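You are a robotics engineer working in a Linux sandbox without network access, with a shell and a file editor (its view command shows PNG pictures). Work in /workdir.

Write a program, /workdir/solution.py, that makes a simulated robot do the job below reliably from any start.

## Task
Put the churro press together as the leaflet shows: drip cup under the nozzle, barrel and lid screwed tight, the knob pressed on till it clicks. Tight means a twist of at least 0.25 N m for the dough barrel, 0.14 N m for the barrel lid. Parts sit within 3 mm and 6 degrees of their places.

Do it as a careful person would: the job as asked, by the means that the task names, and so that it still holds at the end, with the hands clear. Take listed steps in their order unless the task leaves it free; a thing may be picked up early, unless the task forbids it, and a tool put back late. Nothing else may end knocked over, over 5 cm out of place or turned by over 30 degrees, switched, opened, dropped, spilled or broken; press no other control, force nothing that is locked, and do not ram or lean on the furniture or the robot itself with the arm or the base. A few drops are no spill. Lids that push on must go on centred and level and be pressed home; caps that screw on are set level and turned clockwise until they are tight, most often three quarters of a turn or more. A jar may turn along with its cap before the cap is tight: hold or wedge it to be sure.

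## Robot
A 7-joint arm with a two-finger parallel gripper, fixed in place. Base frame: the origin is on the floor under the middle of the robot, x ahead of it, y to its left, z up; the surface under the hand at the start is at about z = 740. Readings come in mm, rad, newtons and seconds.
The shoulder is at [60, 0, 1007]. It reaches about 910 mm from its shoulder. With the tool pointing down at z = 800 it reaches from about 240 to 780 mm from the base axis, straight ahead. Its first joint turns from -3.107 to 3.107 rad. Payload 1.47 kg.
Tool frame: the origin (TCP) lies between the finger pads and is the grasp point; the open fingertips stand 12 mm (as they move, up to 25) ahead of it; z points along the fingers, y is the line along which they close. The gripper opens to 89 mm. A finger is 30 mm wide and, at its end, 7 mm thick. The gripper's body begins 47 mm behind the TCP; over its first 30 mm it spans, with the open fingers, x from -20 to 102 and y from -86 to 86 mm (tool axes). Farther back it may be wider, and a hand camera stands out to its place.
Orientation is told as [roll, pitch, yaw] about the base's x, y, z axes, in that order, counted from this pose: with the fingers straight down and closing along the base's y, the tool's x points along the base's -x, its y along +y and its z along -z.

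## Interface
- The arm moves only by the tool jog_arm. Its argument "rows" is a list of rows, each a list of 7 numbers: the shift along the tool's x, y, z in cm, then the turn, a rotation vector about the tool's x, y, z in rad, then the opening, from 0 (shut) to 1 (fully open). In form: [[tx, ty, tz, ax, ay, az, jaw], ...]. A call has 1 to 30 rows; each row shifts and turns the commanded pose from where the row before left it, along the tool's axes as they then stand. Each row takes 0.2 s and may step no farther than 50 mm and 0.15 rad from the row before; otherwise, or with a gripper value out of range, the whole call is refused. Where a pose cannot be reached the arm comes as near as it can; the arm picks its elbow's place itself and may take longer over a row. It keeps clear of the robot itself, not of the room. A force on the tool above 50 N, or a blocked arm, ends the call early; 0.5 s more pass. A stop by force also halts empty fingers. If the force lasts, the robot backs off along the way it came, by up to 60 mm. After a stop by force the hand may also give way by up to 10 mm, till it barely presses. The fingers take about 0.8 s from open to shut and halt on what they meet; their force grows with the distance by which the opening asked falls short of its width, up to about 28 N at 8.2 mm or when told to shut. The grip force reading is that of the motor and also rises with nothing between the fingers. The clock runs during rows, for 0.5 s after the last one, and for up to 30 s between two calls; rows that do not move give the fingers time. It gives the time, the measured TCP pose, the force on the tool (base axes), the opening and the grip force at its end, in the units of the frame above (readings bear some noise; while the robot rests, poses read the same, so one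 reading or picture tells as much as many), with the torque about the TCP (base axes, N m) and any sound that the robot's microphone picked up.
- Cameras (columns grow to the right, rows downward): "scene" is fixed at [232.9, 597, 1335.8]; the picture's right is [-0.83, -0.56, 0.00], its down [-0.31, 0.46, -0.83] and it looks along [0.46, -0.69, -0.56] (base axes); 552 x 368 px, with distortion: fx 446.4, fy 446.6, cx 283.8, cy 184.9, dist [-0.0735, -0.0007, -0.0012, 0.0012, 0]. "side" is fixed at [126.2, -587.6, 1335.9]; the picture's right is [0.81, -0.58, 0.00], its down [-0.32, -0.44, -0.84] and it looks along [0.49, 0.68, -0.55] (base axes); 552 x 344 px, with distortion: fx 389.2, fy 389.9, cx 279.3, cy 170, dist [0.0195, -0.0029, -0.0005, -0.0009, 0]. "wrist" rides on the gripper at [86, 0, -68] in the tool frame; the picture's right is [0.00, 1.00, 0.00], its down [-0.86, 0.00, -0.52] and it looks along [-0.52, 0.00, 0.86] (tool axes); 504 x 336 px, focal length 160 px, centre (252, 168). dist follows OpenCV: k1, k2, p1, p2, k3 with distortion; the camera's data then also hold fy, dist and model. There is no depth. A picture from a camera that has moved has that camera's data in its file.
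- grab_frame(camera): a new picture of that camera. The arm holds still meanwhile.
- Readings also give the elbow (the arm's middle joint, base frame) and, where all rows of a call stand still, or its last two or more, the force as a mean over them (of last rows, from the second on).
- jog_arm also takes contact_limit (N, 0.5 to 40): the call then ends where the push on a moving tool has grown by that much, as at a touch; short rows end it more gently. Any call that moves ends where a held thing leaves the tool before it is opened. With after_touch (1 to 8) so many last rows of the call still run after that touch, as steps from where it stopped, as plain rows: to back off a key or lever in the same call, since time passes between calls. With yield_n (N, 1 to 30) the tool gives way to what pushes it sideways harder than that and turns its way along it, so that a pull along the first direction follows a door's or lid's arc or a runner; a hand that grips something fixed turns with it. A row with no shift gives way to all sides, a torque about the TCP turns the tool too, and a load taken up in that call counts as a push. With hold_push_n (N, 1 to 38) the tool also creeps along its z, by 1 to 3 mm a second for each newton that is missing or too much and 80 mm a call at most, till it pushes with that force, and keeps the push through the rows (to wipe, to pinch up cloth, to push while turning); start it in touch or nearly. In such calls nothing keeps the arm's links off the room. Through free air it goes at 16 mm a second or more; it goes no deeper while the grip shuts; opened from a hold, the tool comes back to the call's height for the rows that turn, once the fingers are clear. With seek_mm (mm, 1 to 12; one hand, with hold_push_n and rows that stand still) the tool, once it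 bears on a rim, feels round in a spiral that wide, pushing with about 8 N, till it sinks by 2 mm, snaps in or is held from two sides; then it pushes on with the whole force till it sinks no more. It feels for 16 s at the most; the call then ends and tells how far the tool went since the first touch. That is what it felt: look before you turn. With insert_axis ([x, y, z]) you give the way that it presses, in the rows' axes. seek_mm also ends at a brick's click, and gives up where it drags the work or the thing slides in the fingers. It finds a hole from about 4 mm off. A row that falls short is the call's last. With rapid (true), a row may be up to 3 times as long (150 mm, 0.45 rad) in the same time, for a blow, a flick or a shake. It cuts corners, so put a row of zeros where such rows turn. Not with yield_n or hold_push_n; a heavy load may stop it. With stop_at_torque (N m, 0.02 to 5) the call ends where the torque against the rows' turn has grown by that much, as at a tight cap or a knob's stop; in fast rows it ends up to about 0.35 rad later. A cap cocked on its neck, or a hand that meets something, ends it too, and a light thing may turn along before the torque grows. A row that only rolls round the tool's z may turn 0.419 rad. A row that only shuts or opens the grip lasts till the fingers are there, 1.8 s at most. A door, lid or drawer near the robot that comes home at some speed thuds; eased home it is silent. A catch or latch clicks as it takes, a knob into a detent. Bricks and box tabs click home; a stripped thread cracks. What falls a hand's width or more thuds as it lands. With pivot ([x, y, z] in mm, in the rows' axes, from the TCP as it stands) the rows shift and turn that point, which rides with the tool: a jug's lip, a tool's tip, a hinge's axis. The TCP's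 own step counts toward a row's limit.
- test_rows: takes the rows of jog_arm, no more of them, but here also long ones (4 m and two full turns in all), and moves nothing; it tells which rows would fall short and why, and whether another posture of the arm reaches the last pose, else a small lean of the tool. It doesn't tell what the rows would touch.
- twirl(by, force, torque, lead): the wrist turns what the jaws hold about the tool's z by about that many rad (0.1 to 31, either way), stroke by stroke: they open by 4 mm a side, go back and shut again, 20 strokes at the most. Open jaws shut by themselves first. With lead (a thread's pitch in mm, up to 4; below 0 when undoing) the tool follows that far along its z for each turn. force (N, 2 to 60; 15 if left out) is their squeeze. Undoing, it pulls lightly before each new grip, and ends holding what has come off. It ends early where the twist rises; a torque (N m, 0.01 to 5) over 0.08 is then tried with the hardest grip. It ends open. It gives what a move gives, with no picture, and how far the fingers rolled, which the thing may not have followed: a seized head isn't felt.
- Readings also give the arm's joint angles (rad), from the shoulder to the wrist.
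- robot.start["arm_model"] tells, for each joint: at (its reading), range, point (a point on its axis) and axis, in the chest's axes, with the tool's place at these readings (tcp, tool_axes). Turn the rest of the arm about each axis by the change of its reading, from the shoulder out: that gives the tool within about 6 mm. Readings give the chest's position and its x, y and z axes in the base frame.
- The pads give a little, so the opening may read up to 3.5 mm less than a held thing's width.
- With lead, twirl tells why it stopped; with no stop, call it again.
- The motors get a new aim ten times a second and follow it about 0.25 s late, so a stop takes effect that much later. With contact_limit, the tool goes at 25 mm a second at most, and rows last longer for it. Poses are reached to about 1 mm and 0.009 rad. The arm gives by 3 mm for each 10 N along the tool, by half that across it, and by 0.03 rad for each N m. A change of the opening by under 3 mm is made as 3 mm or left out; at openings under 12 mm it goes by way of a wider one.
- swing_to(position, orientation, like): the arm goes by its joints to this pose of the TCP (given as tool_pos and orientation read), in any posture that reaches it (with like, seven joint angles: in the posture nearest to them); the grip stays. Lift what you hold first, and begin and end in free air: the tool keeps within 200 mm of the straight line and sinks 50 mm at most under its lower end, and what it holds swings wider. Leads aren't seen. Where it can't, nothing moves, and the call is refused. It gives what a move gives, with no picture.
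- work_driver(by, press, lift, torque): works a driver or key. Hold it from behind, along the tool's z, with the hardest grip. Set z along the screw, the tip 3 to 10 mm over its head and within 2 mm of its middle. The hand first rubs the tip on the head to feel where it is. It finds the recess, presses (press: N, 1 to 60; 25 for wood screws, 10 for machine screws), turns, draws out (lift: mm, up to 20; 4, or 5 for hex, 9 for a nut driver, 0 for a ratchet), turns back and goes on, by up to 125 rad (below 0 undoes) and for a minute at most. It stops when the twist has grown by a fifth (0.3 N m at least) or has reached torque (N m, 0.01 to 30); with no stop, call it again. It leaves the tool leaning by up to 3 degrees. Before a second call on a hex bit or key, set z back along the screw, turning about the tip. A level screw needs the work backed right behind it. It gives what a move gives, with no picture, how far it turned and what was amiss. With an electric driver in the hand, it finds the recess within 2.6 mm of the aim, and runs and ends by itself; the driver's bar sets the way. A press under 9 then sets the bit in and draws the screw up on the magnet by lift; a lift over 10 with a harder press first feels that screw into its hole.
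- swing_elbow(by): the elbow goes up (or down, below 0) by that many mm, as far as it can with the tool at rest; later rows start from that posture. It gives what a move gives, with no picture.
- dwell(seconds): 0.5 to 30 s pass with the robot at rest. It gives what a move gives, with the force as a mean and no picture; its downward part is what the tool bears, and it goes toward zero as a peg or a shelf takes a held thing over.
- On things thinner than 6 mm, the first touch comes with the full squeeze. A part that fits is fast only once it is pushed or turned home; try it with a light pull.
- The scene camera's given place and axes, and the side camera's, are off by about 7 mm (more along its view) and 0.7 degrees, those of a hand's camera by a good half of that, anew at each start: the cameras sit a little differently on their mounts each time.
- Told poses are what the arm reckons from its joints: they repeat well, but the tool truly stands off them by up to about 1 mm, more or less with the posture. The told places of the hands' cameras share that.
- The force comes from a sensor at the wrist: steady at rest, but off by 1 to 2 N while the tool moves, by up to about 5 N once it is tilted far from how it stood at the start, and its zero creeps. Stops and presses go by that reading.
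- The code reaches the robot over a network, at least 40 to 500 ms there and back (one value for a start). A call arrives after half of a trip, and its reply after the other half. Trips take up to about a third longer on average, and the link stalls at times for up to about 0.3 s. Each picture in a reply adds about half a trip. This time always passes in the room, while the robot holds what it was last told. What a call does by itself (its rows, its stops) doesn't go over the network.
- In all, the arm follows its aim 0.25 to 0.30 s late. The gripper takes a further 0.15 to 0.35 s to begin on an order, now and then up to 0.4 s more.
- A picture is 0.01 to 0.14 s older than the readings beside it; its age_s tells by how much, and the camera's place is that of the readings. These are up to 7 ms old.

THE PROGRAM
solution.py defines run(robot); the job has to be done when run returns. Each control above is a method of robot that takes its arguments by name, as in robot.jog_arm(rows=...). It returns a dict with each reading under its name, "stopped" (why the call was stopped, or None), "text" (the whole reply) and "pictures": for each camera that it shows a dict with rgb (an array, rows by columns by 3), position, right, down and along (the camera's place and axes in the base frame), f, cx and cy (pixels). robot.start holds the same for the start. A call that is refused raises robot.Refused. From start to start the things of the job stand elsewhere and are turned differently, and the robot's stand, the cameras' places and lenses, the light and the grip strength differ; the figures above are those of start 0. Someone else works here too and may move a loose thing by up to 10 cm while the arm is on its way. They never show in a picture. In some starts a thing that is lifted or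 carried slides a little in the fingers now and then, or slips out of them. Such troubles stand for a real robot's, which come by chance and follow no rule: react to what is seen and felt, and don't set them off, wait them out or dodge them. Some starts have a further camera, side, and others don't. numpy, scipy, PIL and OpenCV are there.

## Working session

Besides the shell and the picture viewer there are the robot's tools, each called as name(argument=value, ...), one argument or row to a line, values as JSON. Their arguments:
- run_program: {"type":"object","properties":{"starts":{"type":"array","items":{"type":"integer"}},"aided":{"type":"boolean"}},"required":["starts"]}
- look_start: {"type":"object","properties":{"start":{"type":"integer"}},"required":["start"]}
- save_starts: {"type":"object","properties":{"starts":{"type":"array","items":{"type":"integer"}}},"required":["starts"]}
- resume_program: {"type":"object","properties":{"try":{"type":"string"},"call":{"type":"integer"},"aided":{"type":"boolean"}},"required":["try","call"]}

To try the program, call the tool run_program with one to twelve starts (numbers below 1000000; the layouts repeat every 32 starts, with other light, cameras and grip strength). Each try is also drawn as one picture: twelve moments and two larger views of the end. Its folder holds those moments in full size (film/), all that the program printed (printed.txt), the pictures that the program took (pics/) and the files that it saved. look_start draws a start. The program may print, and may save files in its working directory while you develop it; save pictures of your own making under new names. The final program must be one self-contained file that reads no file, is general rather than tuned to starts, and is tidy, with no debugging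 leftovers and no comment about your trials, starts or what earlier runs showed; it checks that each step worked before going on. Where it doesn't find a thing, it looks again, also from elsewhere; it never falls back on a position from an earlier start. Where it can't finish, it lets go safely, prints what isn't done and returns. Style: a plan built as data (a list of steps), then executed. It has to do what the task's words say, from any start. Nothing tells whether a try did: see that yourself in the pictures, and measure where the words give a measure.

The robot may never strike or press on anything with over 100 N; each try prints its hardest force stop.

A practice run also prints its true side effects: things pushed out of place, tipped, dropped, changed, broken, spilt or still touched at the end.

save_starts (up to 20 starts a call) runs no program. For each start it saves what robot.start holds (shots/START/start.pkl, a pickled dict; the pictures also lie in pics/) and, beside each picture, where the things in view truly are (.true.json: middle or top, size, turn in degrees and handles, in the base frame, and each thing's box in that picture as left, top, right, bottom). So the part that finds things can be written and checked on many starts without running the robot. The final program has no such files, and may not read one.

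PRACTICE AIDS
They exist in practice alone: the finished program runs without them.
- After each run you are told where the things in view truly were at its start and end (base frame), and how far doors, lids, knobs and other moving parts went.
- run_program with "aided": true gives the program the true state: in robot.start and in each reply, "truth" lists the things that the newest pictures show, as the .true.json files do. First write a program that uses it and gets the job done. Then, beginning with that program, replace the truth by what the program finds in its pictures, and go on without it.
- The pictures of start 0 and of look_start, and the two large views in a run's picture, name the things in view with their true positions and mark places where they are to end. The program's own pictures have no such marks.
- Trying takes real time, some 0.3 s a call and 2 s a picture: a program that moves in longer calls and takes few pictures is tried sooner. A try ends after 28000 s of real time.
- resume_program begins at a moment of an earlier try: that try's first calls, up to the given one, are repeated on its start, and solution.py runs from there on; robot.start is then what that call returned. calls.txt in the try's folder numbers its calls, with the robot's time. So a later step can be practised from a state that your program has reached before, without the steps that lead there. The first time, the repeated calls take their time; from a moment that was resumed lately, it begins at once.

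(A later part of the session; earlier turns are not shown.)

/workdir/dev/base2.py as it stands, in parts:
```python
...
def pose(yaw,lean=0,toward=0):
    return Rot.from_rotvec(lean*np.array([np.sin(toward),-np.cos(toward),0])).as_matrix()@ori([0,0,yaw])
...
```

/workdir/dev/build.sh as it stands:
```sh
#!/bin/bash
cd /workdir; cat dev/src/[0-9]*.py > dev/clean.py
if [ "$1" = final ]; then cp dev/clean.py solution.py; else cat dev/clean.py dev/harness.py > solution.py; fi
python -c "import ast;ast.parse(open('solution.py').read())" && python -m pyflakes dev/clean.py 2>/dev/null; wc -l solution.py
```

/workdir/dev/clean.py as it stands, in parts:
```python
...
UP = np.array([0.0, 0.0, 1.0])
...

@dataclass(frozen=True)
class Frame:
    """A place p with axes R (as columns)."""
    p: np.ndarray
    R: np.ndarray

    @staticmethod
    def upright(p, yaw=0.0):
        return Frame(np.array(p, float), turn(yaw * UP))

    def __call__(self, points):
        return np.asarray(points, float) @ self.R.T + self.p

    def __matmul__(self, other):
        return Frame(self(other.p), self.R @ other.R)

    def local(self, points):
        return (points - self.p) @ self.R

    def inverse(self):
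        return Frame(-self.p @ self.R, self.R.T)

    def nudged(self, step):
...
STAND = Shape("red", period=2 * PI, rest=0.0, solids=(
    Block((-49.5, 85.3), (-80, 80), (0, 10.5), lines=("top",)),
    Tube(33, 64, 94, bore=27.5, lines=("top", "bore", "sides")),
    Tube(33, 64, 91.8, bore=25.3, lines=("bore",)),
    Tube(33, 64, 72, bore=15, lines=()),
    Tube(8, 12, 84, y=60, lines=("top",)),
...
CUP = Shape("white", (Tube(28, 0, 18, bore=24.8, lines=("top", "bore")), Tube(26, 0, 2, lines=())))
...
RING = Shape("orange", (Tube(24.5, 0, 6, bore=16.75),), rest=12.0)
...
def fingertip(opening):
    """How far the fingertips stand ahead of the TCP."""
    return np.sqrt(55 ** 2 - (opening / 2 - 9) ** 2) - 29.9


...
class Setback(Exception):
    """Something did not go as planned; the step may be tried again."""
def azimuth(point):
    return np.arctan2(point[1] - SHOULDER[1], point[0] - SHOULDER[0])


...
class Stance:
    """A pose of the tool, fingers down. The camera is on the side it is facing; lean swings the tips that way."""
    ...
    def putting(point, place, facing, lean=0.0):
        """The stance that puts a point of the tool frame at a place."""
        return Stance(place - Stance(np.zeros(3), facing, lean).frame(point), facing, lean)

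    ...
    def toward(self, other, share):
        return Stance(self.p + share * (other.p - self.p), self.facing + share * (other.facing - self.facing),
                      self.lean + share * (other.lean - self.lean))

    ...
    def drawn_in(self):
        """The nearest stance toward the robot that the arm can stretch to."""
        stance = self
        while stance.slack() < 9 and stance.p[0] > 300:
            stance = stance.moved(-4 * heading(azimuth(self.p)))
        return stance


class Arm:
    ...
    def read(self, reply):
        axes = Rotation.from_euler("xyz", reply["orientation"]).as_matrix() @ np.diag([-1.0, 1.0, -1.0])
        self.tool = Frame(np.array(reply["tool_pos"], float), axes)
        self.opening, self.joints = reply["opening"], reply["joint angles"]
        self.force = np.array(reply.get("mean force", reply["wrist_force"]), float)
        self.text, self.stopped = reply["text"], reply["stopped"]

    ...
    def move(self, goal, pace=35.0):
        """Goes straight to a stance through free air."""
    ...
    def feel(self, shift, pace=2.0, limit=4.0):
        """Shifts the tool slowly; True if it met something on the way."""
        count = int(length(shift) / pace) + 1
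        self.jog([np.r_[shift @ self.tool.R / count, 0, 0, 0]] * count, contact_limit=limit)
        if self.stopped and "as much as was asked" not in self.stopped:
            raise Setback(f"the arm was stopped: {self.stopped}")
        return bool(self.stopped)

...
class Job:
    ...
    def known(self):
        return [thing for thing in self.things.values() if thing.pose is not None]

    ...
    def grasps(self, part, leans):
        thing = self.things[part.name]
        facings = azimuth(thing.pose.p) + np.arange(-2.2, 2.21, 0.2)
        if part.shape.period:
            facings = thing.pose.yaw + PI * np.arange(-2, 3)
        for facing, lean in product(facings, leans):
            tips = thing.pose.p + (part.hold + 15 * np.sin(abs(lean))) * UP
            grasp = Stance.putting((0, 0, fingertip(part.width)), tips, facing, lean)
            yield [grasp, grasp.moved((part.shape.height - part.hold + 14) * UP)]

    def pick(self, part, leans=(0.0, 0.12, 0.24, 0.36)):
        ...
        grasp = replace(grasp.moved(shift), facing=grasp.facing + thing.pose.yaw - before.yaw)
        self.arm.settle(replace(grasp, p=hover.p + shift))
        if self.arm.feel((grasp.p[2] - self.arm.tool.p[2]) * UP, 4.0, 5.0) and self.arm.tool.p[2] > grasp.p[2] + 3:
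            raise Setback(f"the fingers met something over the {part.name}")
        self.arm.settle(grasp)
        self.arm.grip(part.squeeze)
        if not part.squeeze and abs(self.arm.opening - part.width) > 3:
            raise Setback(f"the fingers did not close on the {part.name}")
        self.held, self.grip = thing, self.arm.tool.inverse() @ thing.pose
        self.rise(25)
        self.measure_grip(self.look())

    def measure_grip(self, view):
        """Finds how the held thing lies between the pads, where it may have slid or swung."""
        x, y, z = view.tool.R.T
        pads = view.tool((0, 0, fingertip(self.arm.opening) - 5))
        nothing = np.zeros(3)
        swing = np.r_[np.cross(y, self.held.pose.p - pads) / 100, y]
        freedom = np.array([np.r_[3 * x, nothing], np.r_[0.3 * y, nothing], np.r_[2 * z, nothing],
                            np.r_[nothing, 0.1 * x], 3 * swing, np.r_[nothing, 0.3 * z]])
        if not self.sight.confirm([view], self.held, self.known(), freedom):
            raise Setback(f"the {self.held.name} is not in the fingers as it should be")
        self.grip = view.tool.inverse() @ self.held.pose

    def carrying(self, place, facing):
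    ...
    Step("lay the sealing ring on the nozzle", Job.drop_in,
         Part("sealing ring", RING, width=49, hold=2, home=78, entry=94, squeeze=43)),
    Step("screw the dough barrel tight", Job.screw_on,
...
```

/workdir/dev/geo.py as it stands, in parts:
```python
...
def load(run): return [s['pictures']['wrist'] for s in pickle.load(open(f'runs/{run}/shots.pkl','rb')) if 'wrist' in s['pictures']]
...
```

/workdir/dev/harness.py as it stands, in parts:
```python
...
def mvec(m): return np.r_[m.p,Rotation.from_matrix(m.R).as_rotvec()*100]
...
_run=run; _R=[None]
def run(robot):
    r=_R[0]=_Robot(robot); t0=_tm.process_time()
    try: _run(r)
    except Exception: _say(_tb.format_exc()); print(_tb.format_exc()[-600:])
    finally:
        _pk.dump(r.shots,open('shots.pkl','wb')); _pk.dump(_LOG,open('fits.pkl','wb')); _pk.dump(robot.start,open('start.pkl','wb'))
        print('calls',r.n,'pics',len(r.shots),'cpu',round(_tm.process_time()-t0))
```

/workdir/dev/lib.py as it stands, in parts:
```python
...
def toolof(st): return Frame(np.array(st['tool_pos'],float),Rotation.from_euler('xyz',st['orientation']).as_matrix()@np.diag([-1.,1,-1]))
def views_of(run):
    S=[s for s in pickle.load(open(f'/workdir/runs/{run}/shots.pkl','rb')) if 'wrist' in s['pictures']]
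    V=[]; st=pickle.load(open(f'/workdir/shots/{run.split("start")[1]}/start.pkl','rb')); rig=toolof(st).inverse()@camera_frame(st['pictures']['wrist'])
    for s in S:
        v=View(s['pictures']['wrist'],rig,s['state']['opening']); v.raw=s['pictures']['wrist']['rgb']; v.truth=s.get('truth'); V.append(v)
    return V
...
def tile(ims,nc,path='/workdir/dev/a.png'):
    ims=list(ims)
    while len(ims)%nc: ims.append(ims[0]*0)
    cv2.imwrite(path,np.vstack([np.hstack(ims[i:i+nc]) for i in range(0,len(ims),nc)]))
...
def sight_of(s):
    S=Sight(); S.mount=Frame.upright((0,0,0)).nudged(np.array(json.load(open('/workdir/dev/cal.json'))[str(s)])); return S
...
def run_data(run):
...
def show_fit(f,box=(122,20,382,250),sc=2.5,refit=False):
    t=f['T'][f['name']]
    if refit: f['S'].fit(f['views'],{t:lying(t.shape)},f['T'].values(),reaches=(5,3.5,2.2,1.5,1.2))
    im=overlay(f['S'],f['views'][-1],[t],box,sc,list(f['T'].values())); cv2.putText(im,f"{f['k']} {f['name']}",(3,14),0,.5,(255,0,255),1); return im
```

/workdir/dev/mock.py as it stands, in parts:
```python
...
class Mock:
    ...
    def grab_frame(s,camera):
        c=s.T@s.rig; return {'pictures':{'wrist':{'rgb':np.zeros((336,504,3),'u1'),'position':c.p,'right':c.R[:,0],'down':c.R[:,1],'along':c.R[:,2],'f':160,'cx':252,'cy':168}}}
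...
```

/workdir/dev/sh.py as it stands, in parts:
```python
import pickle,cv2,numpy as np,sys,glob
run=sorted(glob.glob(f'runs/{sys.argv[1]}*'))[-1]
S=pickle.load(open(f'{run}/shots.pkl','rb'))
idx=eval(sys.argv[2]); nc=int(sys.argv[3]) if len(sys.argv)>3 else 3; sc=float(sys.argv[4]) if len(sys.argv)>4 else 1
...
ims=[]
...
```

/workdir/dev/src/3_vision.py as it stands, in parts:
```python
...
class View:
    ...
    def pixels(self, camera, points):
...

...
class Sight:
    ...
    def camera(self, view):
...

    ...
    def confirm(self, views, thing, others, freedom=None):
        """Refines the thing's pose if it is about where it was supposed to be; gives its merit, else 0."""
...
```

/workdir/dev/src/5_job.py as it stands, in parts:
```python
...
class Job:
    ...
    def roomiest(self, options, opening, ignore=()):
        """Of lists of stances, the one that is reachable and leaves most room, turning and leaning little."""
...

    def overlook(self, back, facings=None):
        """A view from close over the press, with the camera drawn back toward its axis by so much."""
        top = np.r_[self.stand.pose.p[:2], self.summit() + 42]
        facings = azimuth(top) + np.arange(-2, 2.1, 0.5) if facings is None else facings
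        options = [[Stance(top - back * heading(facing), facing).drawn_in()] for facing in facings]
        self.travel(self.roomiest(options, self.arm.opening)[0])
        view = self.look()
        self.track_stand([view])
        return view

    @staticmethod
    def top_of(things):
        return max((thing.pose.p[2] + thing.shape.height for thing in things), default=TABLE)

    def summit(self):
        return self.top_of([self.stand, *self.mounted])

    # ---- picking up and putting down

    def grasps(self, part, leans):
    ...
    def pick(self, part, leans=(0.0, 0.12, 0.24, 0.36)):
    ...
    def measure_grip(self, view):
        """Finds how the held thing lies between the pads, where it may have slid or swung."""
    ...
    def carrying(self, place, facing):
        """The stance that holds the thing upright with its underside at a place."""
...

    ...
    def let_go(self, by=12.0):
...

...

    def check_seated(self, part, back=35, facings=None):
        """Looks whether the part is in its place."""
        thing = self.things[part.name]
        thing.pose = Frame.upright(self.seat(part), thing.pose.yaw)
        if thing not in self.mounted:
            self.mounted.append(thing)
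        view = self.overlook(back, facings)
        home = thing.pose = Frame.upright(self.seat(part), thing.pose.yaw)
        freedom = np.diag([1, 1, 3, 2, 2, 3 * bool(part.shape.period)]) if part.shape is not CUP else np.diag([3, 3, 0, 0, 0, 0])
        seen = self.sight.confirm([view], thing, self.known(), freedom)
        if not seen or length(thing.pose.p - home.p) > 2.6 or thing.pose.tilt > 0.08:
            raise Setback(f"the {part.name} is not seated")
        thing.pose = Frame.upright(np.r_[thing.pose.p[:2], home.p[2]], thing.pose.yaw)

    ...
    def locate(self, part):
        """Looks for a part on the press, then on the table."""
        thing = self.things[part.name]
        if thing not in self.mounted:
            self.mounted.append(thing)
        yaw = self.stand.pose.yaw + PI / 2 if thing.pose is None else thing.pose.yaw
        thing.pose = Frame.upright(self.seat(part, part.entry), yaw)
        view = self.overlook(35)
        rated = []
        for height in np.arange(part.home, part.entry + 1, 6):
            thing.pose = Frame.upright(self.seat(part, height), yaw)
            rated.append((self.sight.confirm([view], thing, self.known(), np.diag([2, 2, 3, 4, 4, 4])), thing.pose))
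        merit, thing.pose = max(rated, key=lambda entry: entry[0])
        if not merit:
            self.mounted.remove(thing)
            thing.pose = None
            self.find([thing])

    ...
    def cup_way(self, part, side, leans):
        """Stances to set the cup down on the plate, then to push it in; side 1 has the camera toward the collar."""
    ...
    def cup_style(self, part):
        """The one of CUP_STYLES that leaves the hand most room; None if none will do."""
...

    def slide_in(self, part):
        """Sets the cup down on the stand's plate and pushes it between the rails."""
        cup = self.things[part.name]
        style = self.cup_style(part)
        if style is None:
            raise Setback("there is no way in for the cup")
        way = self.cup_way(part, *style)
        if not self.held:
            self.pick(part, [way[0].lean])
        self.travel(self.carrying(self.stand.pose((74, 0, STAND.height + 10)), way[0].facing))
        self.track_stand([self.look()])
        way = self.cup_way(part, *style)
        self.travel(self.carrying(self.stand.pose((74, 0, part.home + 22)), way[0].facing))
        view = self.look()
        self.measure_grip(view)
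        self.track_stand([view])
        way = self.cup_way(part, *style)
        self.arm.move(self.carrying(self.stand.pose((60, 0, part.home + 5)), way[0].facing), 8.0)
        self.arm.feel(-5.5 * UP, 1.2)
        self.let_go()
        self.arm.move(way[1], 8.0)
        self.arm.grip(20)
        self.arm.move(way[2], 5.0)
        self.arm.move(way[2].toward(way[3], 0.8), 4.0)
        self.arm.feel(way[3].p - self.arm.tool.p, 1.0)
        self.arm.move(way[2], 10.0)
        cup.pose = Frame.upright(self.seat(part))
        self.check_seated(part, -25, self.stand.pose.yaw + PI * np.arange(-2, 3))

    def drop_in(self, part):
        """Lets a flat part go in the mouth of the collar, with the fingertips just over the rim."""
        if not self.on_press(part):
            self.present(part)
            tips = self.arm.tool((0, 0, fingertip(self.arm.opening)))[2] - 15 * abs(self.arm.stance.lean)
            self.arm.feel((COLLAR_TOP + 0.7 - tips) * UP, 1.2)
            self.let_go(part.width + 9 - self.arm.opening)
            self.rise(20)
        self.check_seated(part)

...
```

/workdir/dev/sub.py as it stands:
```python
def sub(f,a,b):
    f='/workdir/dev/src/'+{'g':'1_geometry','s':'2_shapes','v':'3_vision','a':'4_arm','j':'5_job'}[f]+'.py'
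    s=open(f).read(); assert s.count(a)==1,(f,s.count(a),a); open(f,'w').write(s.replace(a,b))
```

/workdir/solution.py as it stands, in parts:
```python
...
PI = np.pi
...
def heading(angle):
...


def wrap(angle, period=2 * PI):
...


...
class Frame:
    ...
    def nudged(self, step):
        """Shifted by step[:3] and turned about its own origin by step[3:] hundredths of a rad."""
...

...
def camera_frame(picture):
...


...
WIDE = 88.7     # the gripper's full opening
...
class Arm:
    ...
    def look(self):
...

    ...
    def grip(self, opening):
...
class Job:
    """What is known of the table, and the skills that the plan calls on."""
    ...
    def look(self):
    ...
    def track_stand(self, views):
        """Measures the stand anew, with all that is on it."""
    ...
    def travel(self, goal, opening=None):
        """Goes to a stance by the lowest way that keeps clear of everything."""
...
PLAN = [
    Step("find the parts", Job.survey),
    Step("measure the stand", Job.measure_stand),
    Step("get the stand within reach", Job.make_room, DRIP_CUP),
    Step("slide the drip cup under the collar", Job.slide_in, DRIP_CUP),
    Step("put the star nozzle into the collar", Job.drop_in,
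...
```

View /workdir/dev/a.png

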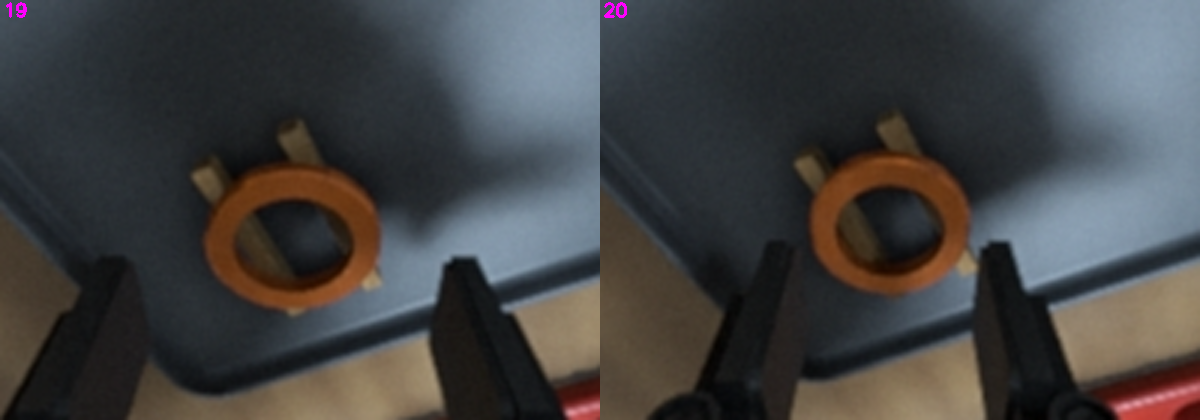

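```bash
cd /workdir; ls runs/00[2-8]*/ | head -40; for r in runs/00[3-8]*; do echo $r; grep -n -i -A12 "ring" $r/printed.txt | cut -c1-170 | head -24; done 2>/dev/null | head -70; ls dev
```

```text
runs/003_start0/:
calls.txt
film
film.png
pics
printed.txt
shots.pkl
solution.py

runs/004_start0/:
calls.txt
film
film.png
pics
printed.txt
shots.pkl
solution.py

runs/005_start0/:
calls.txt
film
film.png
pics
printed.txt
shots.pkl
solution.py

runs/006_start0/:
calls.txt
film
film.png
pics
printed.txt
shots.pkl
solution.py

runs/007_start0/:
calls.txt
film
film.png
runs/003_start0
runs/004_start0
runs/005_start0
runs/006_start0
84:snap 19 [('sealing ring', [652.0, -30.0, 821.0], -91.0, 0)]
85-go[600, 100, 960] t84.8 [600.0, 100.0, 961.7] [0.0, 0.005, -3.14] F[0.2, 0.0, -0.6] M[0.0, 0.03, -0.01] o58.0 g0.0  
86-go[600.0, 100.0, 961.7] t85.6 [600.2, 99.6, 961.2] [-0.003, -0.007, -3.141] F[0.1, 0.1, 0.1] M[-0.03, 0.02, 0.0] o58.0 g0.0  
87-go[705.0, 250.0, 961.2] t87.5 [705.0, 250.4, 960.5] [0.0, 0.002, -3.142] F[-0.1, 0.3, -0.7] M[-0.05, -0.01, 0.0] o64.8 g0.0  
88-go[705.0, 250.0, 872.9] t88.6 [705.1, 249.6, 874.3] [-0.002, 0.002, -3.142] F[-0.3, 0.1, -0.2] M[-0.02, -0.03, 0.02] o64.8 g0.1  
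89-   fine t89.6 [705.0, 250.7, 872.2] [-0.002, 0.003, -3.142] F[-0.2, 0.1, -0.1] M[-0.02, -0.02, -0.01] o64.8 g0.0  
90-snap 20 []
91-go[705.0, 250.0, 847.9] t90.5 [705.9, 249.7, 849.7] [0.004, -0.002, -3.142] F[0.5, 0.0, 0.5] M[0.01, 0.08, 0.0] o64.8 g0.0  
92-   fine t91.4 [704.7, 250.3, 847.0] [0.004, -0.003, -3.14] F[0.0, 0.0, -0.1] M[-0.01, 0.0, 0.0] o64.8 g0.1  
93-   fine t92.2 [704.6, 250.0, 848.2] [-0.002, 0.004, -3.141] F[-0.1, 0.0, -0.1] M[-0.01, -0.02, 0.01] o64.8 g0.0  
94-   fine t93.0 [704.6, 250.0, 847.8] [-0.002, 0.004, -3.141] F[0.1, 0.0, -0.2] M[-0.01, 0.02, 0.01] o64.8 g0.1  
95-grip t95.0 [705.5, 249.2, 846.8] [-0.005, 0.0, -3.14] F[0.3, -0.29, 0.05] M[-0.09, -0.04, 0.0] o49.1 g28.1  
96-snap 21 []
runs/007_start0
runs/008_start0
a.png
b.png
base.py
base2.py
build.sh
c.png
cal.json
clean.py
col.py
g1.py
geo.py
harness.py
lay.py
leaf.png
lib.py
m0.txt
m1.txt
m_scene.png
m_side.png
m_wrist.png
mock.py
mont.py
sh.py
src
sub.py
t.py
t1.py
t2.py
```

```bash
cd /workdir; sed -n '58,84p' runs/006_start0/printed.txt | cut -c1-170; grep -n -i "ring" runs/006_start0/solution.py | head
```

```text
grip t56.9 [652.7, -30.0, 856.9] [0.0, 0.0, 3.142] F[0.19, 0.22, -0.08] M[-0.03, 0.05, 0.0] o58.5 g0.0  
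go[652.7, -30.0, 886.9] t57.8 [652.6, -30.0, 887.4] [0.0, 0.007, 3.142] F[0.2, -0.1, 0.5] M[0.01, 0.03, -0.01] o58.5 g0.2  
snap 13 [('star nozzle', [653.0, -31.0, 809.0], -91.0, 0)]
go[652.6, -30.0, 887.4] t61.0 [652.6, -29.6, 886.9] [0.005, -0.002, 1.566] F[-0.1, 0.4, -0.4] M[-0.05, -0.02, -0.01] o58.5 g0.1  
go[585.0, 168.0, 886.9] t62.7 [584.1, 168.2, 886.4] [-0.002, 0.007, 1.578] F[-0.3, 0.7, -0.2] M[-0.1, -0.04, -0.01] o65.3 g0.1  
go[585.0, 168.0, 802.4] t63.7 [585.3, 167.7, 803.3] [-0.001, -0.001, 1.567] F[0.2, 0.2, 1.2] M[-0.04, 0.01, 0.0] o65.3 g0.0  
   fine t64.6 [584.7, 167.9, 801.9] [-0.001, -0.001, 1.567] F[0.1, 0.3, -0.3] M[-0.04, 0.02, 0.0] o65.3 g0.1  
snap 14 []
go[585.0, 168.0, 777.4] t65.5 [585.3, 168.6, 777.5] [0.002, 0.002, 1.576] F[0.3, 0.0, -0.2] M[0.0, 0.03, 0.0] o65.3 g0.1  
   fine t66.4 [584.8, 167.1, 776.5] [-0.004, -0.002, 1.567] F[-0.2, 0.2, -0.3] M[-0.03, -0.03, 0.0] o65.3 g0.1  
   fine t67.3 [584.9, 168.4, 777.9] [0.009, -0.005, 1.576] F[-0.2, 0.2, 0.1] M[-0.04, -0.03, 0.0] o65.3 g0.1  
   fine t68.2 [584.6, 168.1, 777.5] [-0.005, 0.0, 1.564] F[-0.2, 0.2, -0.1] M[-0.02, -0.03, 0.0] o65.3 g0.2  
grip t70.8 [584.6, 168.1, 778.4] [-0.002, 0.0, 1.566] F[-0.25, 0.02, 2.16] M[0.0, 0.09, -0.01] o24.8 g26.8  
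snap 15 []
go[585, 168, 880] t72.2 [584.1, 168.1, 879.2] [0.0, 0.004, 1.574] F[0.0, -0.1, 0.0] M[0.0, 0.01, -0.01] o24.8 g26.5  
snap 16 []
go[653, -30, 880] t73.9 [653.8, -29.4, 879.5] [-0.005, -0.004, 1.569] F[-0.1, 0.2, -0.2] M[-0.02, -0.02, 0.0] o24.8 g26.4  
go[653, -30, 864] t74.7 [653.1, -30.8, 864.4] [0.002, 0.001, 1.567] F[0.0, -0.1, -0.2] M[0.0, 0.0, 0.0] o24.8 g26.8  
   fine t75.5 [652.2, -29.9, 863.4] [0.002, 0.002, 1.576] F[0.2, 0.1, -0.3] M[-0.02, 0.03, 0.01] o24.8 g26.1  
   fine t76.4 [653.4, -29.4, 864.8] [0.0, 0.002, 1.568] F[-0.1, 0.1, -0.1] M[-0.01, 0.0, 0.0] o24.8 g26.8  
   fine t77.3 [652.8, -30.8, 863.2] [-0.003, -0.001, 1.574] F[0.1, 0.5, -0.2] M[-0.09, 0.02, 0.0] o24.8 g26.6  
snap 17 []
go[653, -30, 852] t79.4 [653.1, -29.3, 851.9] [0.002, 0.002, 1.567] F[-0.2, 0.0, -0.3] M[0.0, -0.04, 0.0] o24.8 g26.6  
snap 18 []
grip t80.9 [654.2, -29.4, 854.2] [-0.002, 0.002, 1.567] F[-0.1, -0.17, -0.18] M[0.03, 0.01, 0.0] o58.5 g0.1  
go[654.2, -29.4, 884.2] t81.7 [652.4, -29.9, 880.5] [0.004, 0.002, 1.567] F[-0.5, -0.2, -0.2] M[0.04, -0.06, 0.0] o58.0 g0.1  
snap 19 [('sealing ring', [652.0, -30.0, 821.0], -91.0, 0)]
62:    # ring
65:    a.go([X,Y,880],H); a.go([X,Y,864],H,fine=3); a.snap(); a.go([X,Y,852],H,contact_limit=3,step=2); a.snap(); a.grip(58); a.by([0,0,30]); a.snap(show=['ring'])
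```

```bash
cd /workdir; python dev/sh.py 006 "[15,16,17,18]" 4 1.55 "(152,80,352,250)"
```

```text
(no output)
```

View /workdir/dev/a.png

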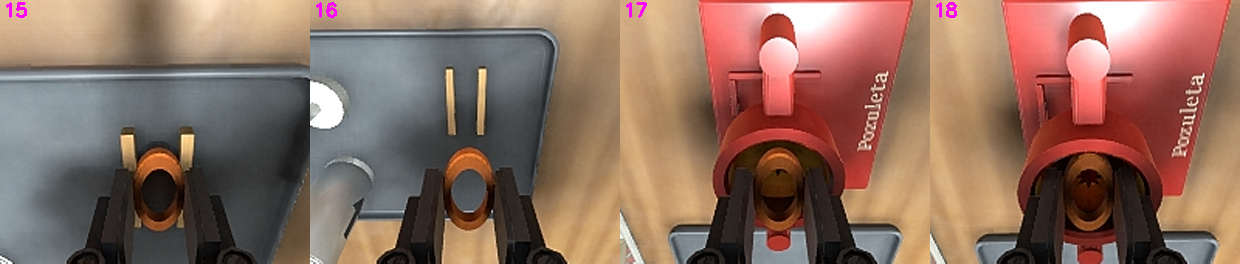

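```bash
cd /workdir; cat > dev/t3.py <<'E'
exec(open('/workdir/dev/lib.py').read())
V=views_of('006_start0'); S=sight_of(0)
from scipy.optimize import least_squares
v=V[16]; print(v.tool.p, v.truth and [t for t in v.truth if 'ring' in t['name']])
cam=S.camera(v)
# back-project the ring's outline onto the plane of its top
z=[t for t in v.truth if 'ring' in t['name']][0]['foot_top_z'][1]
g=np.stack(np.meshgrid(np.arange(-40,40,.125),np.arange(-40,40,.125),indexing='ij'),-1)
P=v.tool.p+g[...,:1]*v.tool.R[:,0]+g[...,1:]*v.tool.R[:,1]; P[...,2]=z
im=cv2.remap(v.raw[...,::-1],v.pixels(cam,P).astype('f4'),None,cv2.INTER_CUBIC)
for k in range(0,640,40): im[k,::4]=255; im[::4,k]=255
cv2.imwrite('dev/a.png',im)
E
python dev/t3.py
```

```text
[584.49 167.77 879.64] [{'name': 'sealing ring', 'centre': [583.0, 168.0, 856.0], 'size': [49.0, 49.0, 6.0], 'yaw': -90.0, 'tilt': 2, 'foot_top_z': [853.0, 860.0]}]
```

View /workdir/dev/a.png

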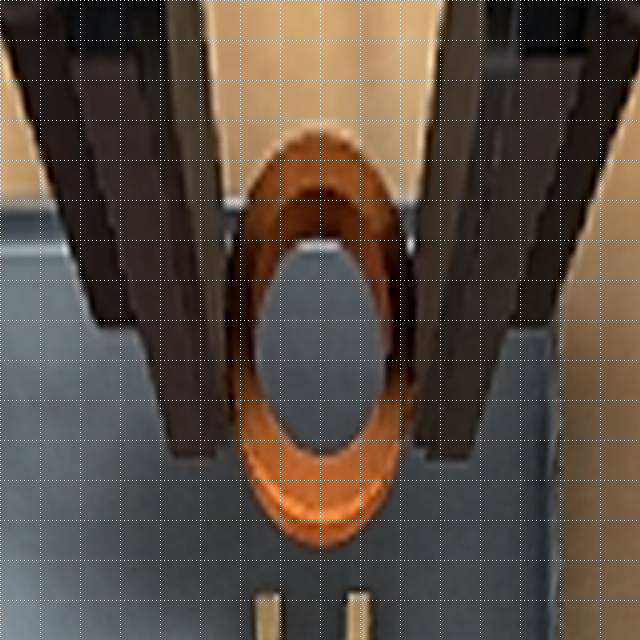

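```bash
cd /workdir; python - <<'E'
exec(open('dev/sub.py').read())
sub('g','''@dataclass(frozen=True)
class Block:''','''@dataclass(frozen=True)
class Squashed:
    """A solid as it looks when it is scaled along its axes."""
    solid: Tube
    scale: tuple

    def edges(self, eye, spacing):
        return [(points * self.scale, tangents * self.scale)
                for points, tangents in self.solid.edges(eye / self.scale, spacing)]

    def hides(self, points, eye, grow):
        return self.solid.hides(points / self.scale, eye / self.scale, grow)

    def face(self):
        return self.solid.face() * self.scale

    def flank(self):
        return self.solid.flank() * self.scale


@dataclass(frozen=True)
class Block:''')
sub('j','''        if not self.sight.confirm([view], self.held, self.known(), freedom):
            raise Setback(f"the {self.held.name} is not in the fingers as it should be")
        self.grip = view.tool.inverse() @ self.held.pose
''','''        seen = replace(self.held)
        if seen.shape is RING:
            narrowed = Squashed(RING.solids[0], (1, (self.arm.opening - 1.5) / (2 * RING.solids[0].radius), 1))
            seen.shape = replace(RING, solids=(narrowed,))
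        if not self.sight.confirm([view], seen, [thing for thing in self.known() if thing is not self.held], freedom):
            raise Setback(f"the {seen.name} is not in the fingers as it should be")
        self.held.pose, self.grip = seen.pose, view.tool.inverse() @ seen.pose
''')
sub('j','''        self.held, self.grip = thing, self.arm.tool.inverse() @ thing.pose
''','''        if not part.shape.period:
            thing.pose = Frame.upright(thing.pose.p, grasp.facing)
        self.held, self.grip = thing, self.arm.tool.inverse() @ thing.pose
''')
sub('j','squeeze=43','squeeze=32')
sub('j','''tips = thing.pose.p + (part.hold + 15 * np.sin(abs(lean))) * UP
            grasp = Stance.putting((0, 0, fingertip(part.width)), tips, facing, lean)''','''tips = thing.pose.p + (part.hold + 15 * np.sin(abs(lean))) * UP
            grasp = Stance.putting((0, 0, fingertip(part.squeeze or part.width)), tips, facing, lean)''')
E
sed -i 's/if t is None or thing.pose is None: return ..$/if t is None or thing.pose is None: return ""\n    if not hasattr(thing.shape.solids[0],"top"): thing=replace(thing,shape=RING)/' dev/harness.py; dev/build.sh
```

```text
1354 solution.py
```

run_program(
  starts=[1],
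  aided=true,
)

```text
start 1: the program ran to its end; ended at 102 s after 53 calls; force stops 0; side effects: none; picture: runs/018_start1/film.png
truly, at the start (base frame, mm): press stand middle [635.0, -30.0, 787.0], turned -90.0 degrees; drip cup middle [570.0, -225.0, 753.0], turned -90.0 degrees; star nozzle middle [585.0, 255.0, 753.0], turned -90.0 degrees; sealing ring middle [585.0, 168.0, 755.0], turned -90.0 degrees; plunger middle [705.0, 165.0, 827.0], turned -90.0 degrees; cross handle middle [660.0, -270.0, 753.0], turned -90.0 degrees; dough barrel middle [705.0, 250.0, 799.0], turned -90.0 degrees; barrel lid middle [570.0, -312.0, 753.0], turned -90.0 degrees; top knob middle [727.0, -270.0, 756.0], turned -90.0 degrees; grey spares tray middle [645.0, -270.0, 746.0], turned -90.0 degrees
truly, at the end (base frame, mm): press stand middle [635.0, -30.0, 787.0], turned -90.0 degrees; drip cup middle [652.0, -29.0, 763.0], turned -98.0 degrees; star nozzle middle [585.0, 255.0, 753.0], turned -90.0 degrees; sealing ring middle [585.0, 168.0, 755.0], turned -90.0 degrees; plunger middle [705.0, 165.0, 827.0], turned -90.0 degrees; cross handle middle [660.0, -270.0, 753.0], turned -90.0 degrees; dough barrel middle [705.0, 250.0, 799.0], turned -90.0 degrees; barrel lid middle [570.0, -312.0, 753.0], turned -90.0 degrees; top knob middle [727.0, -270.0, 756.0], turned -90.0 degrees; grey parts tray middle [645.0, 210.0, 746.0], turned -90.0 degrees; grey spares tray middle [645.0, -270.0, 746.0], turned -90.0 degrees; churro press leaflet middle [905.0, 43.0, 873.0], turned -91.0 degrees
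While trying to slide the drip cup under the collar: the drip cup is not seated
While trying to slide the drip cup under the collar: there is no room for the hand
While trying to slide the drip cup under the collar: there is no room for the hand
Not done: slide the drip cup under the collar; put the star nozzle into the collar; lay the sealing ring on the nozzle; screw the dough barrel tight; put the plunger into the barrel; screw the barrel lid tight; put the cross handle on the rod; press the top knob on till it clicks; take the hand away
calls 53 pics 14 cpu 16
```

```bash
cd /workdir; cut -c1-170 runs/018_start1/log.txt | sed -n '/check_seated/,$p' | grep -v jog | head -22; python - <<'E'
exec(open('/workdir/dev/lib.py').read())
V,F=run_data('018_start1')
k=[i for i,f in enumerate(F) if f['k']==11]
tile([show_fit(F[i],(172,90,332,220),3.5) for i in k[:2]],2)
E
```

```text
== check_seated drip cup
#45 PIC 11
     confirm stand ok 0.52/0.60 [654.8 -29.2 741.2] y179.8 tilt0.0 d[ 1.  -0.6  1.2] err[1.8 0.9 1.2] true[635.0, -30.0, 787.0] y-90 tilt0
     confirm drip cup FAILED 0.42/0.22 [654.8 -29.2 754. ] y-0.4 tilt0.0 d[0. 0. 0.] err[ 2.8 -0.2  0. ] true[652.0, -29.0, 763.0] y-98 tilt0
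!!!! SETBACK the drip cup is not seated
== recover drip cup
== locate drip cup
#49 PIC 12
     confirm stand ok 0.70/0.39 [653.4 -29.1 739.8] y-179.8 tilt0.0 d[-1.4  0.1 -0.2] err[ 0.4  0.9 -0.2] true[635.0, -30.0, 787.0] y-90 tilt0
     confirm drip cup ok 0.68/0.65 [652.9 -28.7 754.6] y-0.4 tilt0.1 d[-0.5  0.3  0.6] err[0.9 0.3 0.6] true[652.0, -29.0, 763.0] y-98 tilt0
== pick drip cup
!!!! SETBACK there is no room for the hand
== recover drip cup
== locate drip cup
#53 PIC 13
     confirm stand ok 0.72/0.39 [653.5 -29.1 739.9] y-179.9 tilt0.0 d[ 0.  -0.1 -0.1] err[ 0.5  0.8 -0.1] true[635.0, -30.0, 787.0] y-90 tilt0
     confirm drip cup ok 0.53/0.79 [653.  -28.6 754.5] y-0.4 tilt0.1 d[-0.5  0.5  0.5] err[1.  0.4 0.5] true[652.0, -29.0, 763.0] y-98 tilt0
== pick drip cup
!!!! SETBACK there is no room for the hand
```

View /workdir/dev/a.png

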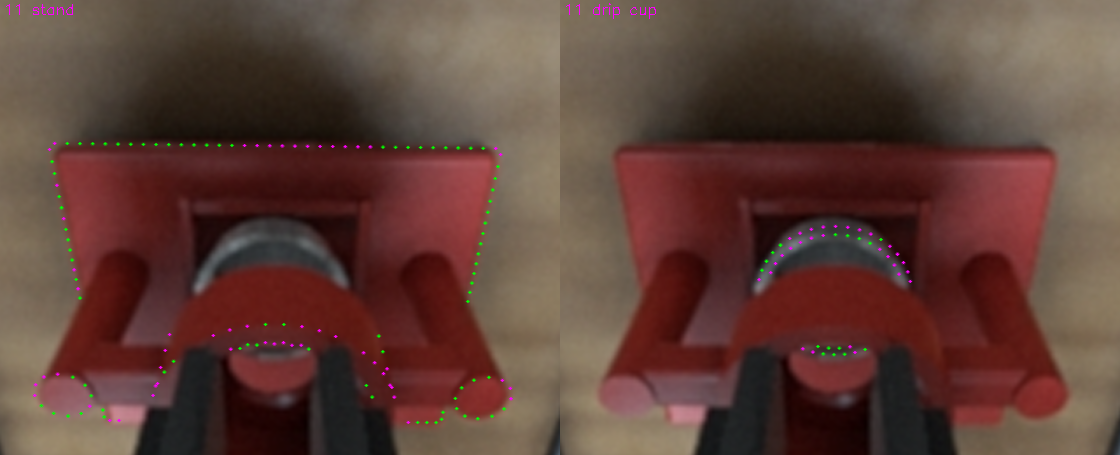

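```bash
cd /workdir; cut -c1-120 runs/018_start1/log.txt | grep -B1 "PIC 1[123]"; python - <<'E'
exec(open('/workdir/dev/lib.py').read())
V,F=run_data('018_start1')
k=[i for i,f in enumerate(F) if f['k'] in (12,13) and 'cup' in f['name']]
tile([show_fit(F[i],(172,70,332,200),3.5) for i in k[:2]],2)
E
```

```text
#44 jog_2  t89.8 [679.6, -28.0, 876.3] [0.0, 0.007, -3.138] F[0.0, -0.1, 0.0] o19.6 g0.2  
#45 PIC 11
--
#48 jog_2  t95.5 [619.7, -28.2, 875.7] [0.0, -0.002, 3.094] F[0.0, 0.1, -0.3] o65.5 g0.1  
#49 PIC 12
--
#52 jog_1  t101.0 [617.9, -28.0, 875.3] [0.0, -0.004, 3.094] F[0.1, 0.0, 0.0] o75.6 g0.1  
#53 PIC 13
```

View /workdir/dev/a.png

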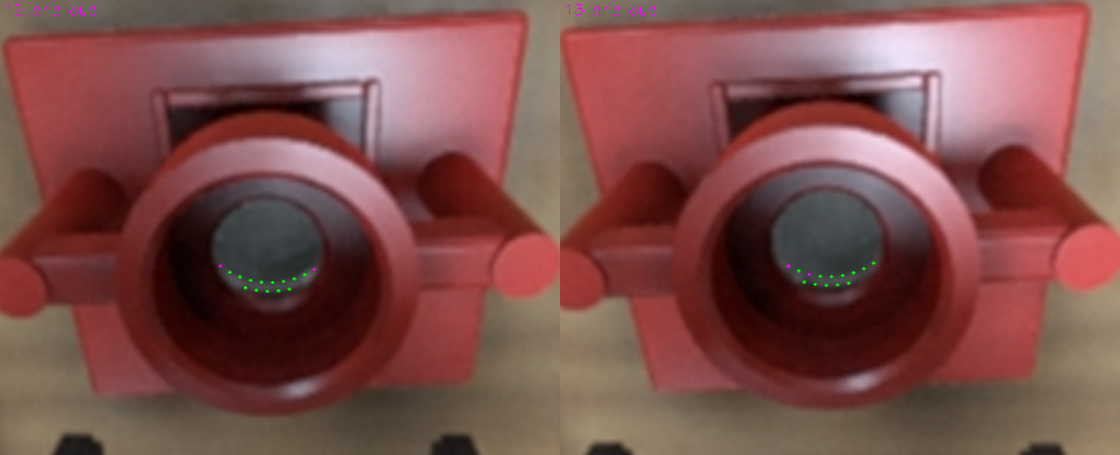

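```bash
cd /workdir; cat > dev/exp.sh <<'E'
#!/bin/bash
# usage: dev/exp.sh file.py  -> clean + file (defines run) + harness
cd /workdir; cat dev/src/[0-9]*.py $1 dev/harness.py > solution.py
E
chmod +x dev/exp.sh; python - <<'E'
exec(open('/workdir/dev/lib.py').read())
V,F=run_data('018_start1'); print(list(mvec(F[-1]['S'].mount).round(3)))
st=pickle.load(open('runs/018_start1/start.pkl','rb')); rig=toolof(st).inverse()@camera_frame(st['pictures']['wrist']); print(rig.p,rig.R)
open('dev/e1.py','w').write(f'''
def run(robot):
    robot.start["pictures"]=robot.grab_frame(camera="wrist")["pictures"]
    job=Job(robot,[s.part for s in PLAN if s.part]); job.sight.mount=Frame.upright((0,0,0)).nudged(np.array({mvec(F[-1]['S'].mount).round(3).tolist()}))
    job.stand.pose=Frame.upright((653.4,-29.2,740),PI); cup=job.things["drip cup"]; job.mounted=[cup]
    job.arm.grip(WIDE)
    for d,off,away,h in ((0,0,125,200),(0,1.5,125,200),(0,1.5,140,170),(PI,1.5,125,200),(PI,1.5,140,170),(PI,1.0,150,200)):
        f=wrap(d+off); eye=np.array([653.4,-29.2,740+h])+away*heading(d)
        job.travel(Stance.putting(job.arm.rig.p,eye,f)); v=job.look(); job.track_stand([v]); cup.pose=Frame.upright(job.stand.pose(14*UP))
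        job.sight.confirm([v],cup,job.known(),np.diag([3,3,0,0,0,0]))
''')
E
dev/exp.sh dev/e1.py; sed -n 44,47p runs/018_start1/calls.txt
```

```text
[np.float64(1.635), np.float64(-1.704), np.float64(-0.266), np.float64(-0.382), np.float64(0.561), np.float64(-0.129)]
[ 86.2   0.1 -67.9] [[ 0.   -0.86 -0.52]
 [ 1.    0.    0.  ]
 [ 0.   -0.52  0.86]]
44 89.8 s jog_arm
45 90.1 s grab_frame
46 92.3 s jog_arm
47 94.0 s jog_arm
```

resume_program(
  try="018_start1",
  call=44,
  aided=true,
)

```text
start 1: the program ran to its end; ended at 94 s after 4 calls; force stops 0; side effects: none; picture: runs/019_start1/film.png
truly, at the start (base frame, mm): press stand middle [635.0, -30.0, 787.0], turned -90.0 degrees; drip cup middle [570.0, -225.0, 753.0], turned -90.0 degrees; star nozzle middle [585.0, 255.0, 753.0], turned -90.0 degrees; sealing ring middle [585.0, 168.0, 755.0], turned -90.0 degrees; plunger middle [705.0, 165.0, 827.0], turned -90.0 degrees; cross handle middle [660.0, -270.0, 753.0], turned -90.0 degrees; dough barrel middle [705.0, 250.0, 799.0], turned -90.0 degrees; barrel lid middle [570.0, -312.0, 753.0], turned -90.0 degrees; top knob middle [727.0, -270.0, 756.0], turned -90.0 degrees; grey spares tray middle [645.0, -270.0, 746.0], turned -90.0 degrees
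truly, at the end (base frame, mm): press stand middle [635.0, -30.0, 787.0], turned -90.0 degrees; drip cup middle [652.0, -29.0, 763.0], turned -98.0 degrees; star nozzle middle [585.0, 255.0, 753.0], turned -90.0 degrees; sealing ring middle [585.0, 168.0, 755.0], turned -90.0 degrees; plunger middle [705.0, 165.0, 827.0], turned -90.0 degrees; cross handle middle [660.0, -270.0, 753.0], turned -90.0 degrees; dough barrel middle [705.0, 250.0, 799.0], turned -90.0 degrees; barrel lid middle [570.0, -312.0, 753.0], turned -90.0 degrees; top knob middle [727.0, -270.0, 756.0], turned -90.0 degrees; churro press leaflet middle [905.0, 43.0, 873.0], turned -91.0 degrees; grey parts tray middle [645.0, 210.0, 746.0], turned -90.0 degrees; grey spares tray middle [645.0, -270.0, 746.0], turned -90.0 degrees
, line 1300, in run
    job.travel(Stance.putting(job.arm.rig.p,eye,f)); v=job.look(); job.track_stand([v]); cup.pose=Frame.upright(job.stand.pose(14*UP))
                                                                   ~~~~~~~~~~~~~~~^^^^^
  File "solution.py", line 803, in track_stand
    thing.pose = self.stand.pose @ before.inverse() @ thing.pose
                 ~~~~~~~~~~~~~~~~~~~~~~~~~~~~~~~~~~~^~~~~~~~~~~~
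  File "solution.py", line 51, in __matmul__
    return Frame(self(other.p), self.R @ other.R)
                      ^^^^^^^
AttributeError: 'NoneType' object has no attribute 'p'

calls 4 pics 2 cpu 0
```

```bash
cd /workdir; sed -i 's/job.mounted=\[cup\]/job.mounted=[cup]; cup.pose=job.stand.pose/' dev/e1.py; dev/exp.sh dev/e1.py
```

```text
(no output)
```

resume_program(
  try="018_start1",
  call=44,
  aided=true,
)

```text
start 1: the program ran to its end; ended at 94 s after 4 calls; force stops 0; side effects: none; picture: runs/020_start1/film.png
truly, at the start (base frame, mm): press stand middle [635.0, -30.0, 787.0], turned -90.0 degrees; drip cup middle [570.0, -225.0, 753.0], turned -90.0 degrees; star nozzle middle [585.0, 255.0, 753.0], turned -90.0 degrees; sealing ring middle [585.0, 168.0, 755.0], turned -90.0 degrees; plunger middle [705.0, 165.0, 827.0], turned -90.0 degrees; cross handle middle [660.0, -270.0, 753.0], turned -90.0 degrees; dough barrel middle [705.0, 250.0, 799.0], turned -90.0 degrees; barrel lid middle [570.0, -312.0, 753.0], turned -90.0 degrees; top knob middle [727.0, -270.0, 756.0], turned -90.0 degrees; grey spares tray middle [645.0, -270.0, 746.0], turned -90.0 degrees
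truly, at the end (base frame, mm): press stand middle [635.0, -30.0, 787.0], turned -90.0 degrees; drip cup middle [652.0, -29.0, 763.0], turned -98.0 degrees; star nozzle middle [585.0, 255.0, 753.0], turned -90.0 degrees; sealing ring middle [585.0, 168.0, 755.0], turned -90.0 degrees; plunger middle [705.0, 165.0, 827.0], turned -90.0 degrees; cross handle middle [660.0, -270.0, 753.0], turned -90.0 degrees; dough barrel middle [705.0, 250.0, 799.0], turned -90.0 degrees; barrel lid middle [570.0, -312.0, 753.0], turned -90.0 degrees; top knob middle [727.0, -270.0, 756.0], turned -90.0 degrees; churro press leaflet middle [905.0, 43.0, 873.0], turned -91.0 degrees; grey parts tray middle [645.0, 210.0, 746.0], turned -90.0 degrees; grey spares tray middle [645.0, -270.0, 746.0], turned -90.0 degrees
Traceback (most recent call last):
  File "solution.py", line 1360, in run
    try: _run(r)
         ~~~~^^^
  File "solution.py", line 1300, in run
    job.travel(Stance.putting(job.arm.rig.p,eye,f)); v=job.look(); job.track_stand([v]); cup.pose=Frame.upright(job.stand.pose(14*UP))
    ~~~~~~~~~~^^^^^^^^^^^^^^^^^^^^^^^^^^^^^^^^^^^^^
  File "solution.py", line 843, in travel
    raise Setback("there is no clear way")
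<run_path>.Setback: there is no clear way

calls 4 pics 2 cpu 0
```

```bash
cd /workdir; grep -v jog runs/020_start1/log.txt | cut -c1-150; python dev/sh.py 020 "[1,2,3,4,5,6]" 3 1.1 "(62,20,442,260)"
```

```text
#1 PIC 0
#4 PIC 1
     confirm stand ok 0.59/0.67 [652.6 -29.2 739.6] y-179.7 tilt0.0 d[-0.8  0.  -0.4] err[-0.4  0.7 -0.4] true[635.0, -30.0, 787.0] y-90 tilt0
     confirm drip cup ok 0.71/0.55 [652.6 -28.5 754. ] y0.0 tilt0.0 d[0.1 0.7 0. ] err[0.6 0.5 0. ] true[652.0, -29.0, 763.0] y-98 tilt0
!!!! SETBACK there is no clear way
Traceback (most recent call last):
  File "solution.py", line 1360, in run
    try: _run(r)
         ~~~~^^^
  File "solution.py", line 1300, in run
    job.travel(Stance.putting(job.arm.rig.p,eye,f)); v=job.look(); job.track_stand([v]); cup.pose=Frame.upright(job.stand.pose(14*UP))
    ~~~~~~~~~~^^^^^^^^^^^^^^^^^^^^^^^^^^^^^^^^^^^^^
  File "solution.py", line 843, in travel
    raise Setback("there is no clear way")
<run_path>.Setback: there is no clear way
Traceback (most recent call last):
  File "/workdir/dev/sh.py", line 8, in <module>
    im=cv2.resize(list(S[i]['pictures'].values())[0]['rgb'][...,::-1],(504,336))[box[1]:box[3],box[0]:box[2]]
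                       ~^^^
IndexError: list index out of range
```

View /workdir/dev/a.png

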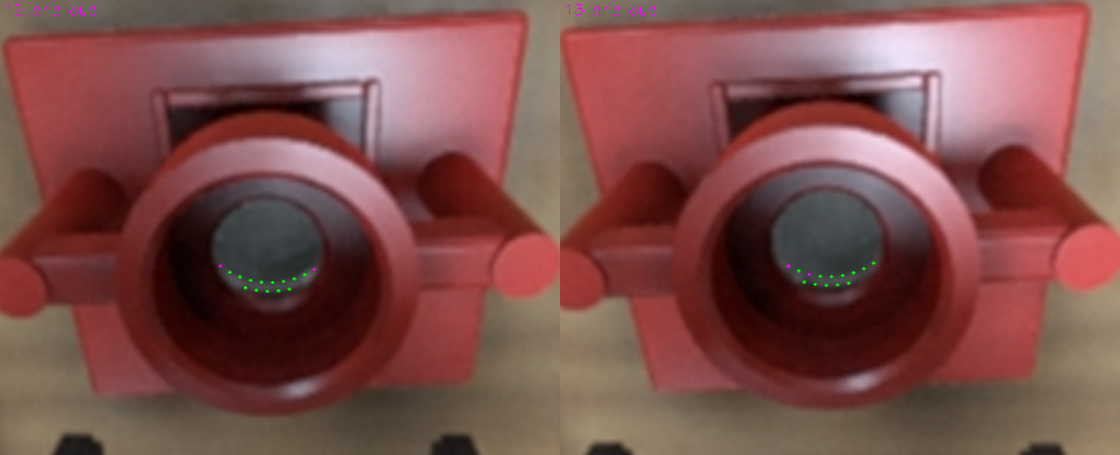

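```bash
cd /workdir; python - <<'E'
exec(open('dev/sub.py').read())
s=open('dev/src/5_job.py').read()
a=s.index('    def overlook(self'); b=s.index('    @staticmethod\n    def top_of')
s=s[:a]+'''    def overlook(self, part):
        """A view of a part's place in the press: from straight above, or for the cup from in front or behind."""
        top = np.r_[self.stand.pose.p[:2], self.summit() + 42]
        back, facings = 35, azimuth(top) + np.arange(-2, 2.1, 0.5)
        if part.shape is CUP:
            back, facings = -40, self.stand.pose.yaw + PI * np.arange(-2, 3)
        options = [[Stance(top + lift * UP - back * heading(facing), facing).drawn_in()]
                   for facing, lift in product(facings, (0, 30))]
        self.travel(self.roomiest(options, WIDE)[0], WIDE)
        view = self.look()
        self.track_stand([view])
        return view

'''+s[b:]
a=s.index('    def slide_in(self'); b=s.index('    def drop_in(self')
s=s[:a]+'''    def slide_in(self, part):
        """Sets the cup down on the stand's plate and pushes it between the rails."""
        cup, style = self.things[part.name], self.cup_style(part)
        if style is None:
            raise Setback("there is no way in for the cup")
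        way = self.cup_way(part, *style)
        ahead, aside, height = self.stand.pose.local(cup.pose.p)
        if self.held or not (-5 < ahead < 65 and abs(aside) < 5 and height > 9):
            if not self.held:
                self.pick(part, [way[0].lean])
            for height in (STAND.height + 10, part.home + 22):
                self.travel(self.carrying(self.stand.pose((74, 0, height)), way[0].facing))
                view = self.look()
                self.measure_grip(view)
                self.track_stand([view])
                way = self.cup_way(part, *style)
            self.arm.move(self.carrying(self.stand.pose((60, 0, part.home + 5)), way[0].facing), 8.0)
            self.arm.feel(-5.5 * UP, 1.2)
            self.let_go()
            self.arm.move(way[1], 8.0)
            self.arm.grip(20)
        else:
            self.arm.grip(20)
            self.travel(way[1])
        self.arm.move(way[2], 5.0)
        self.arm.move(way[2].toward(way[3], 0.8), 4.0)
        self.arm.feel(way[3].p - self.arm.tool.p, 1.0)
        self.arm.move(way[2], 10.0)
        self.check_seated(part)

'''+s[b:]
open('dev/src/5_job.py','w').write(s)
sub('j','def check_seated(self, part, back=35, facings=None):','def check_seated(self, part):')
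sub('j','view = self.overlook(back, facings)','view = self.overlook(part)')
sub('j','view = self.overlook(35)','view = self.overlook(part)')
E
dev/build.sh
```

```text
1358 solution.py
```

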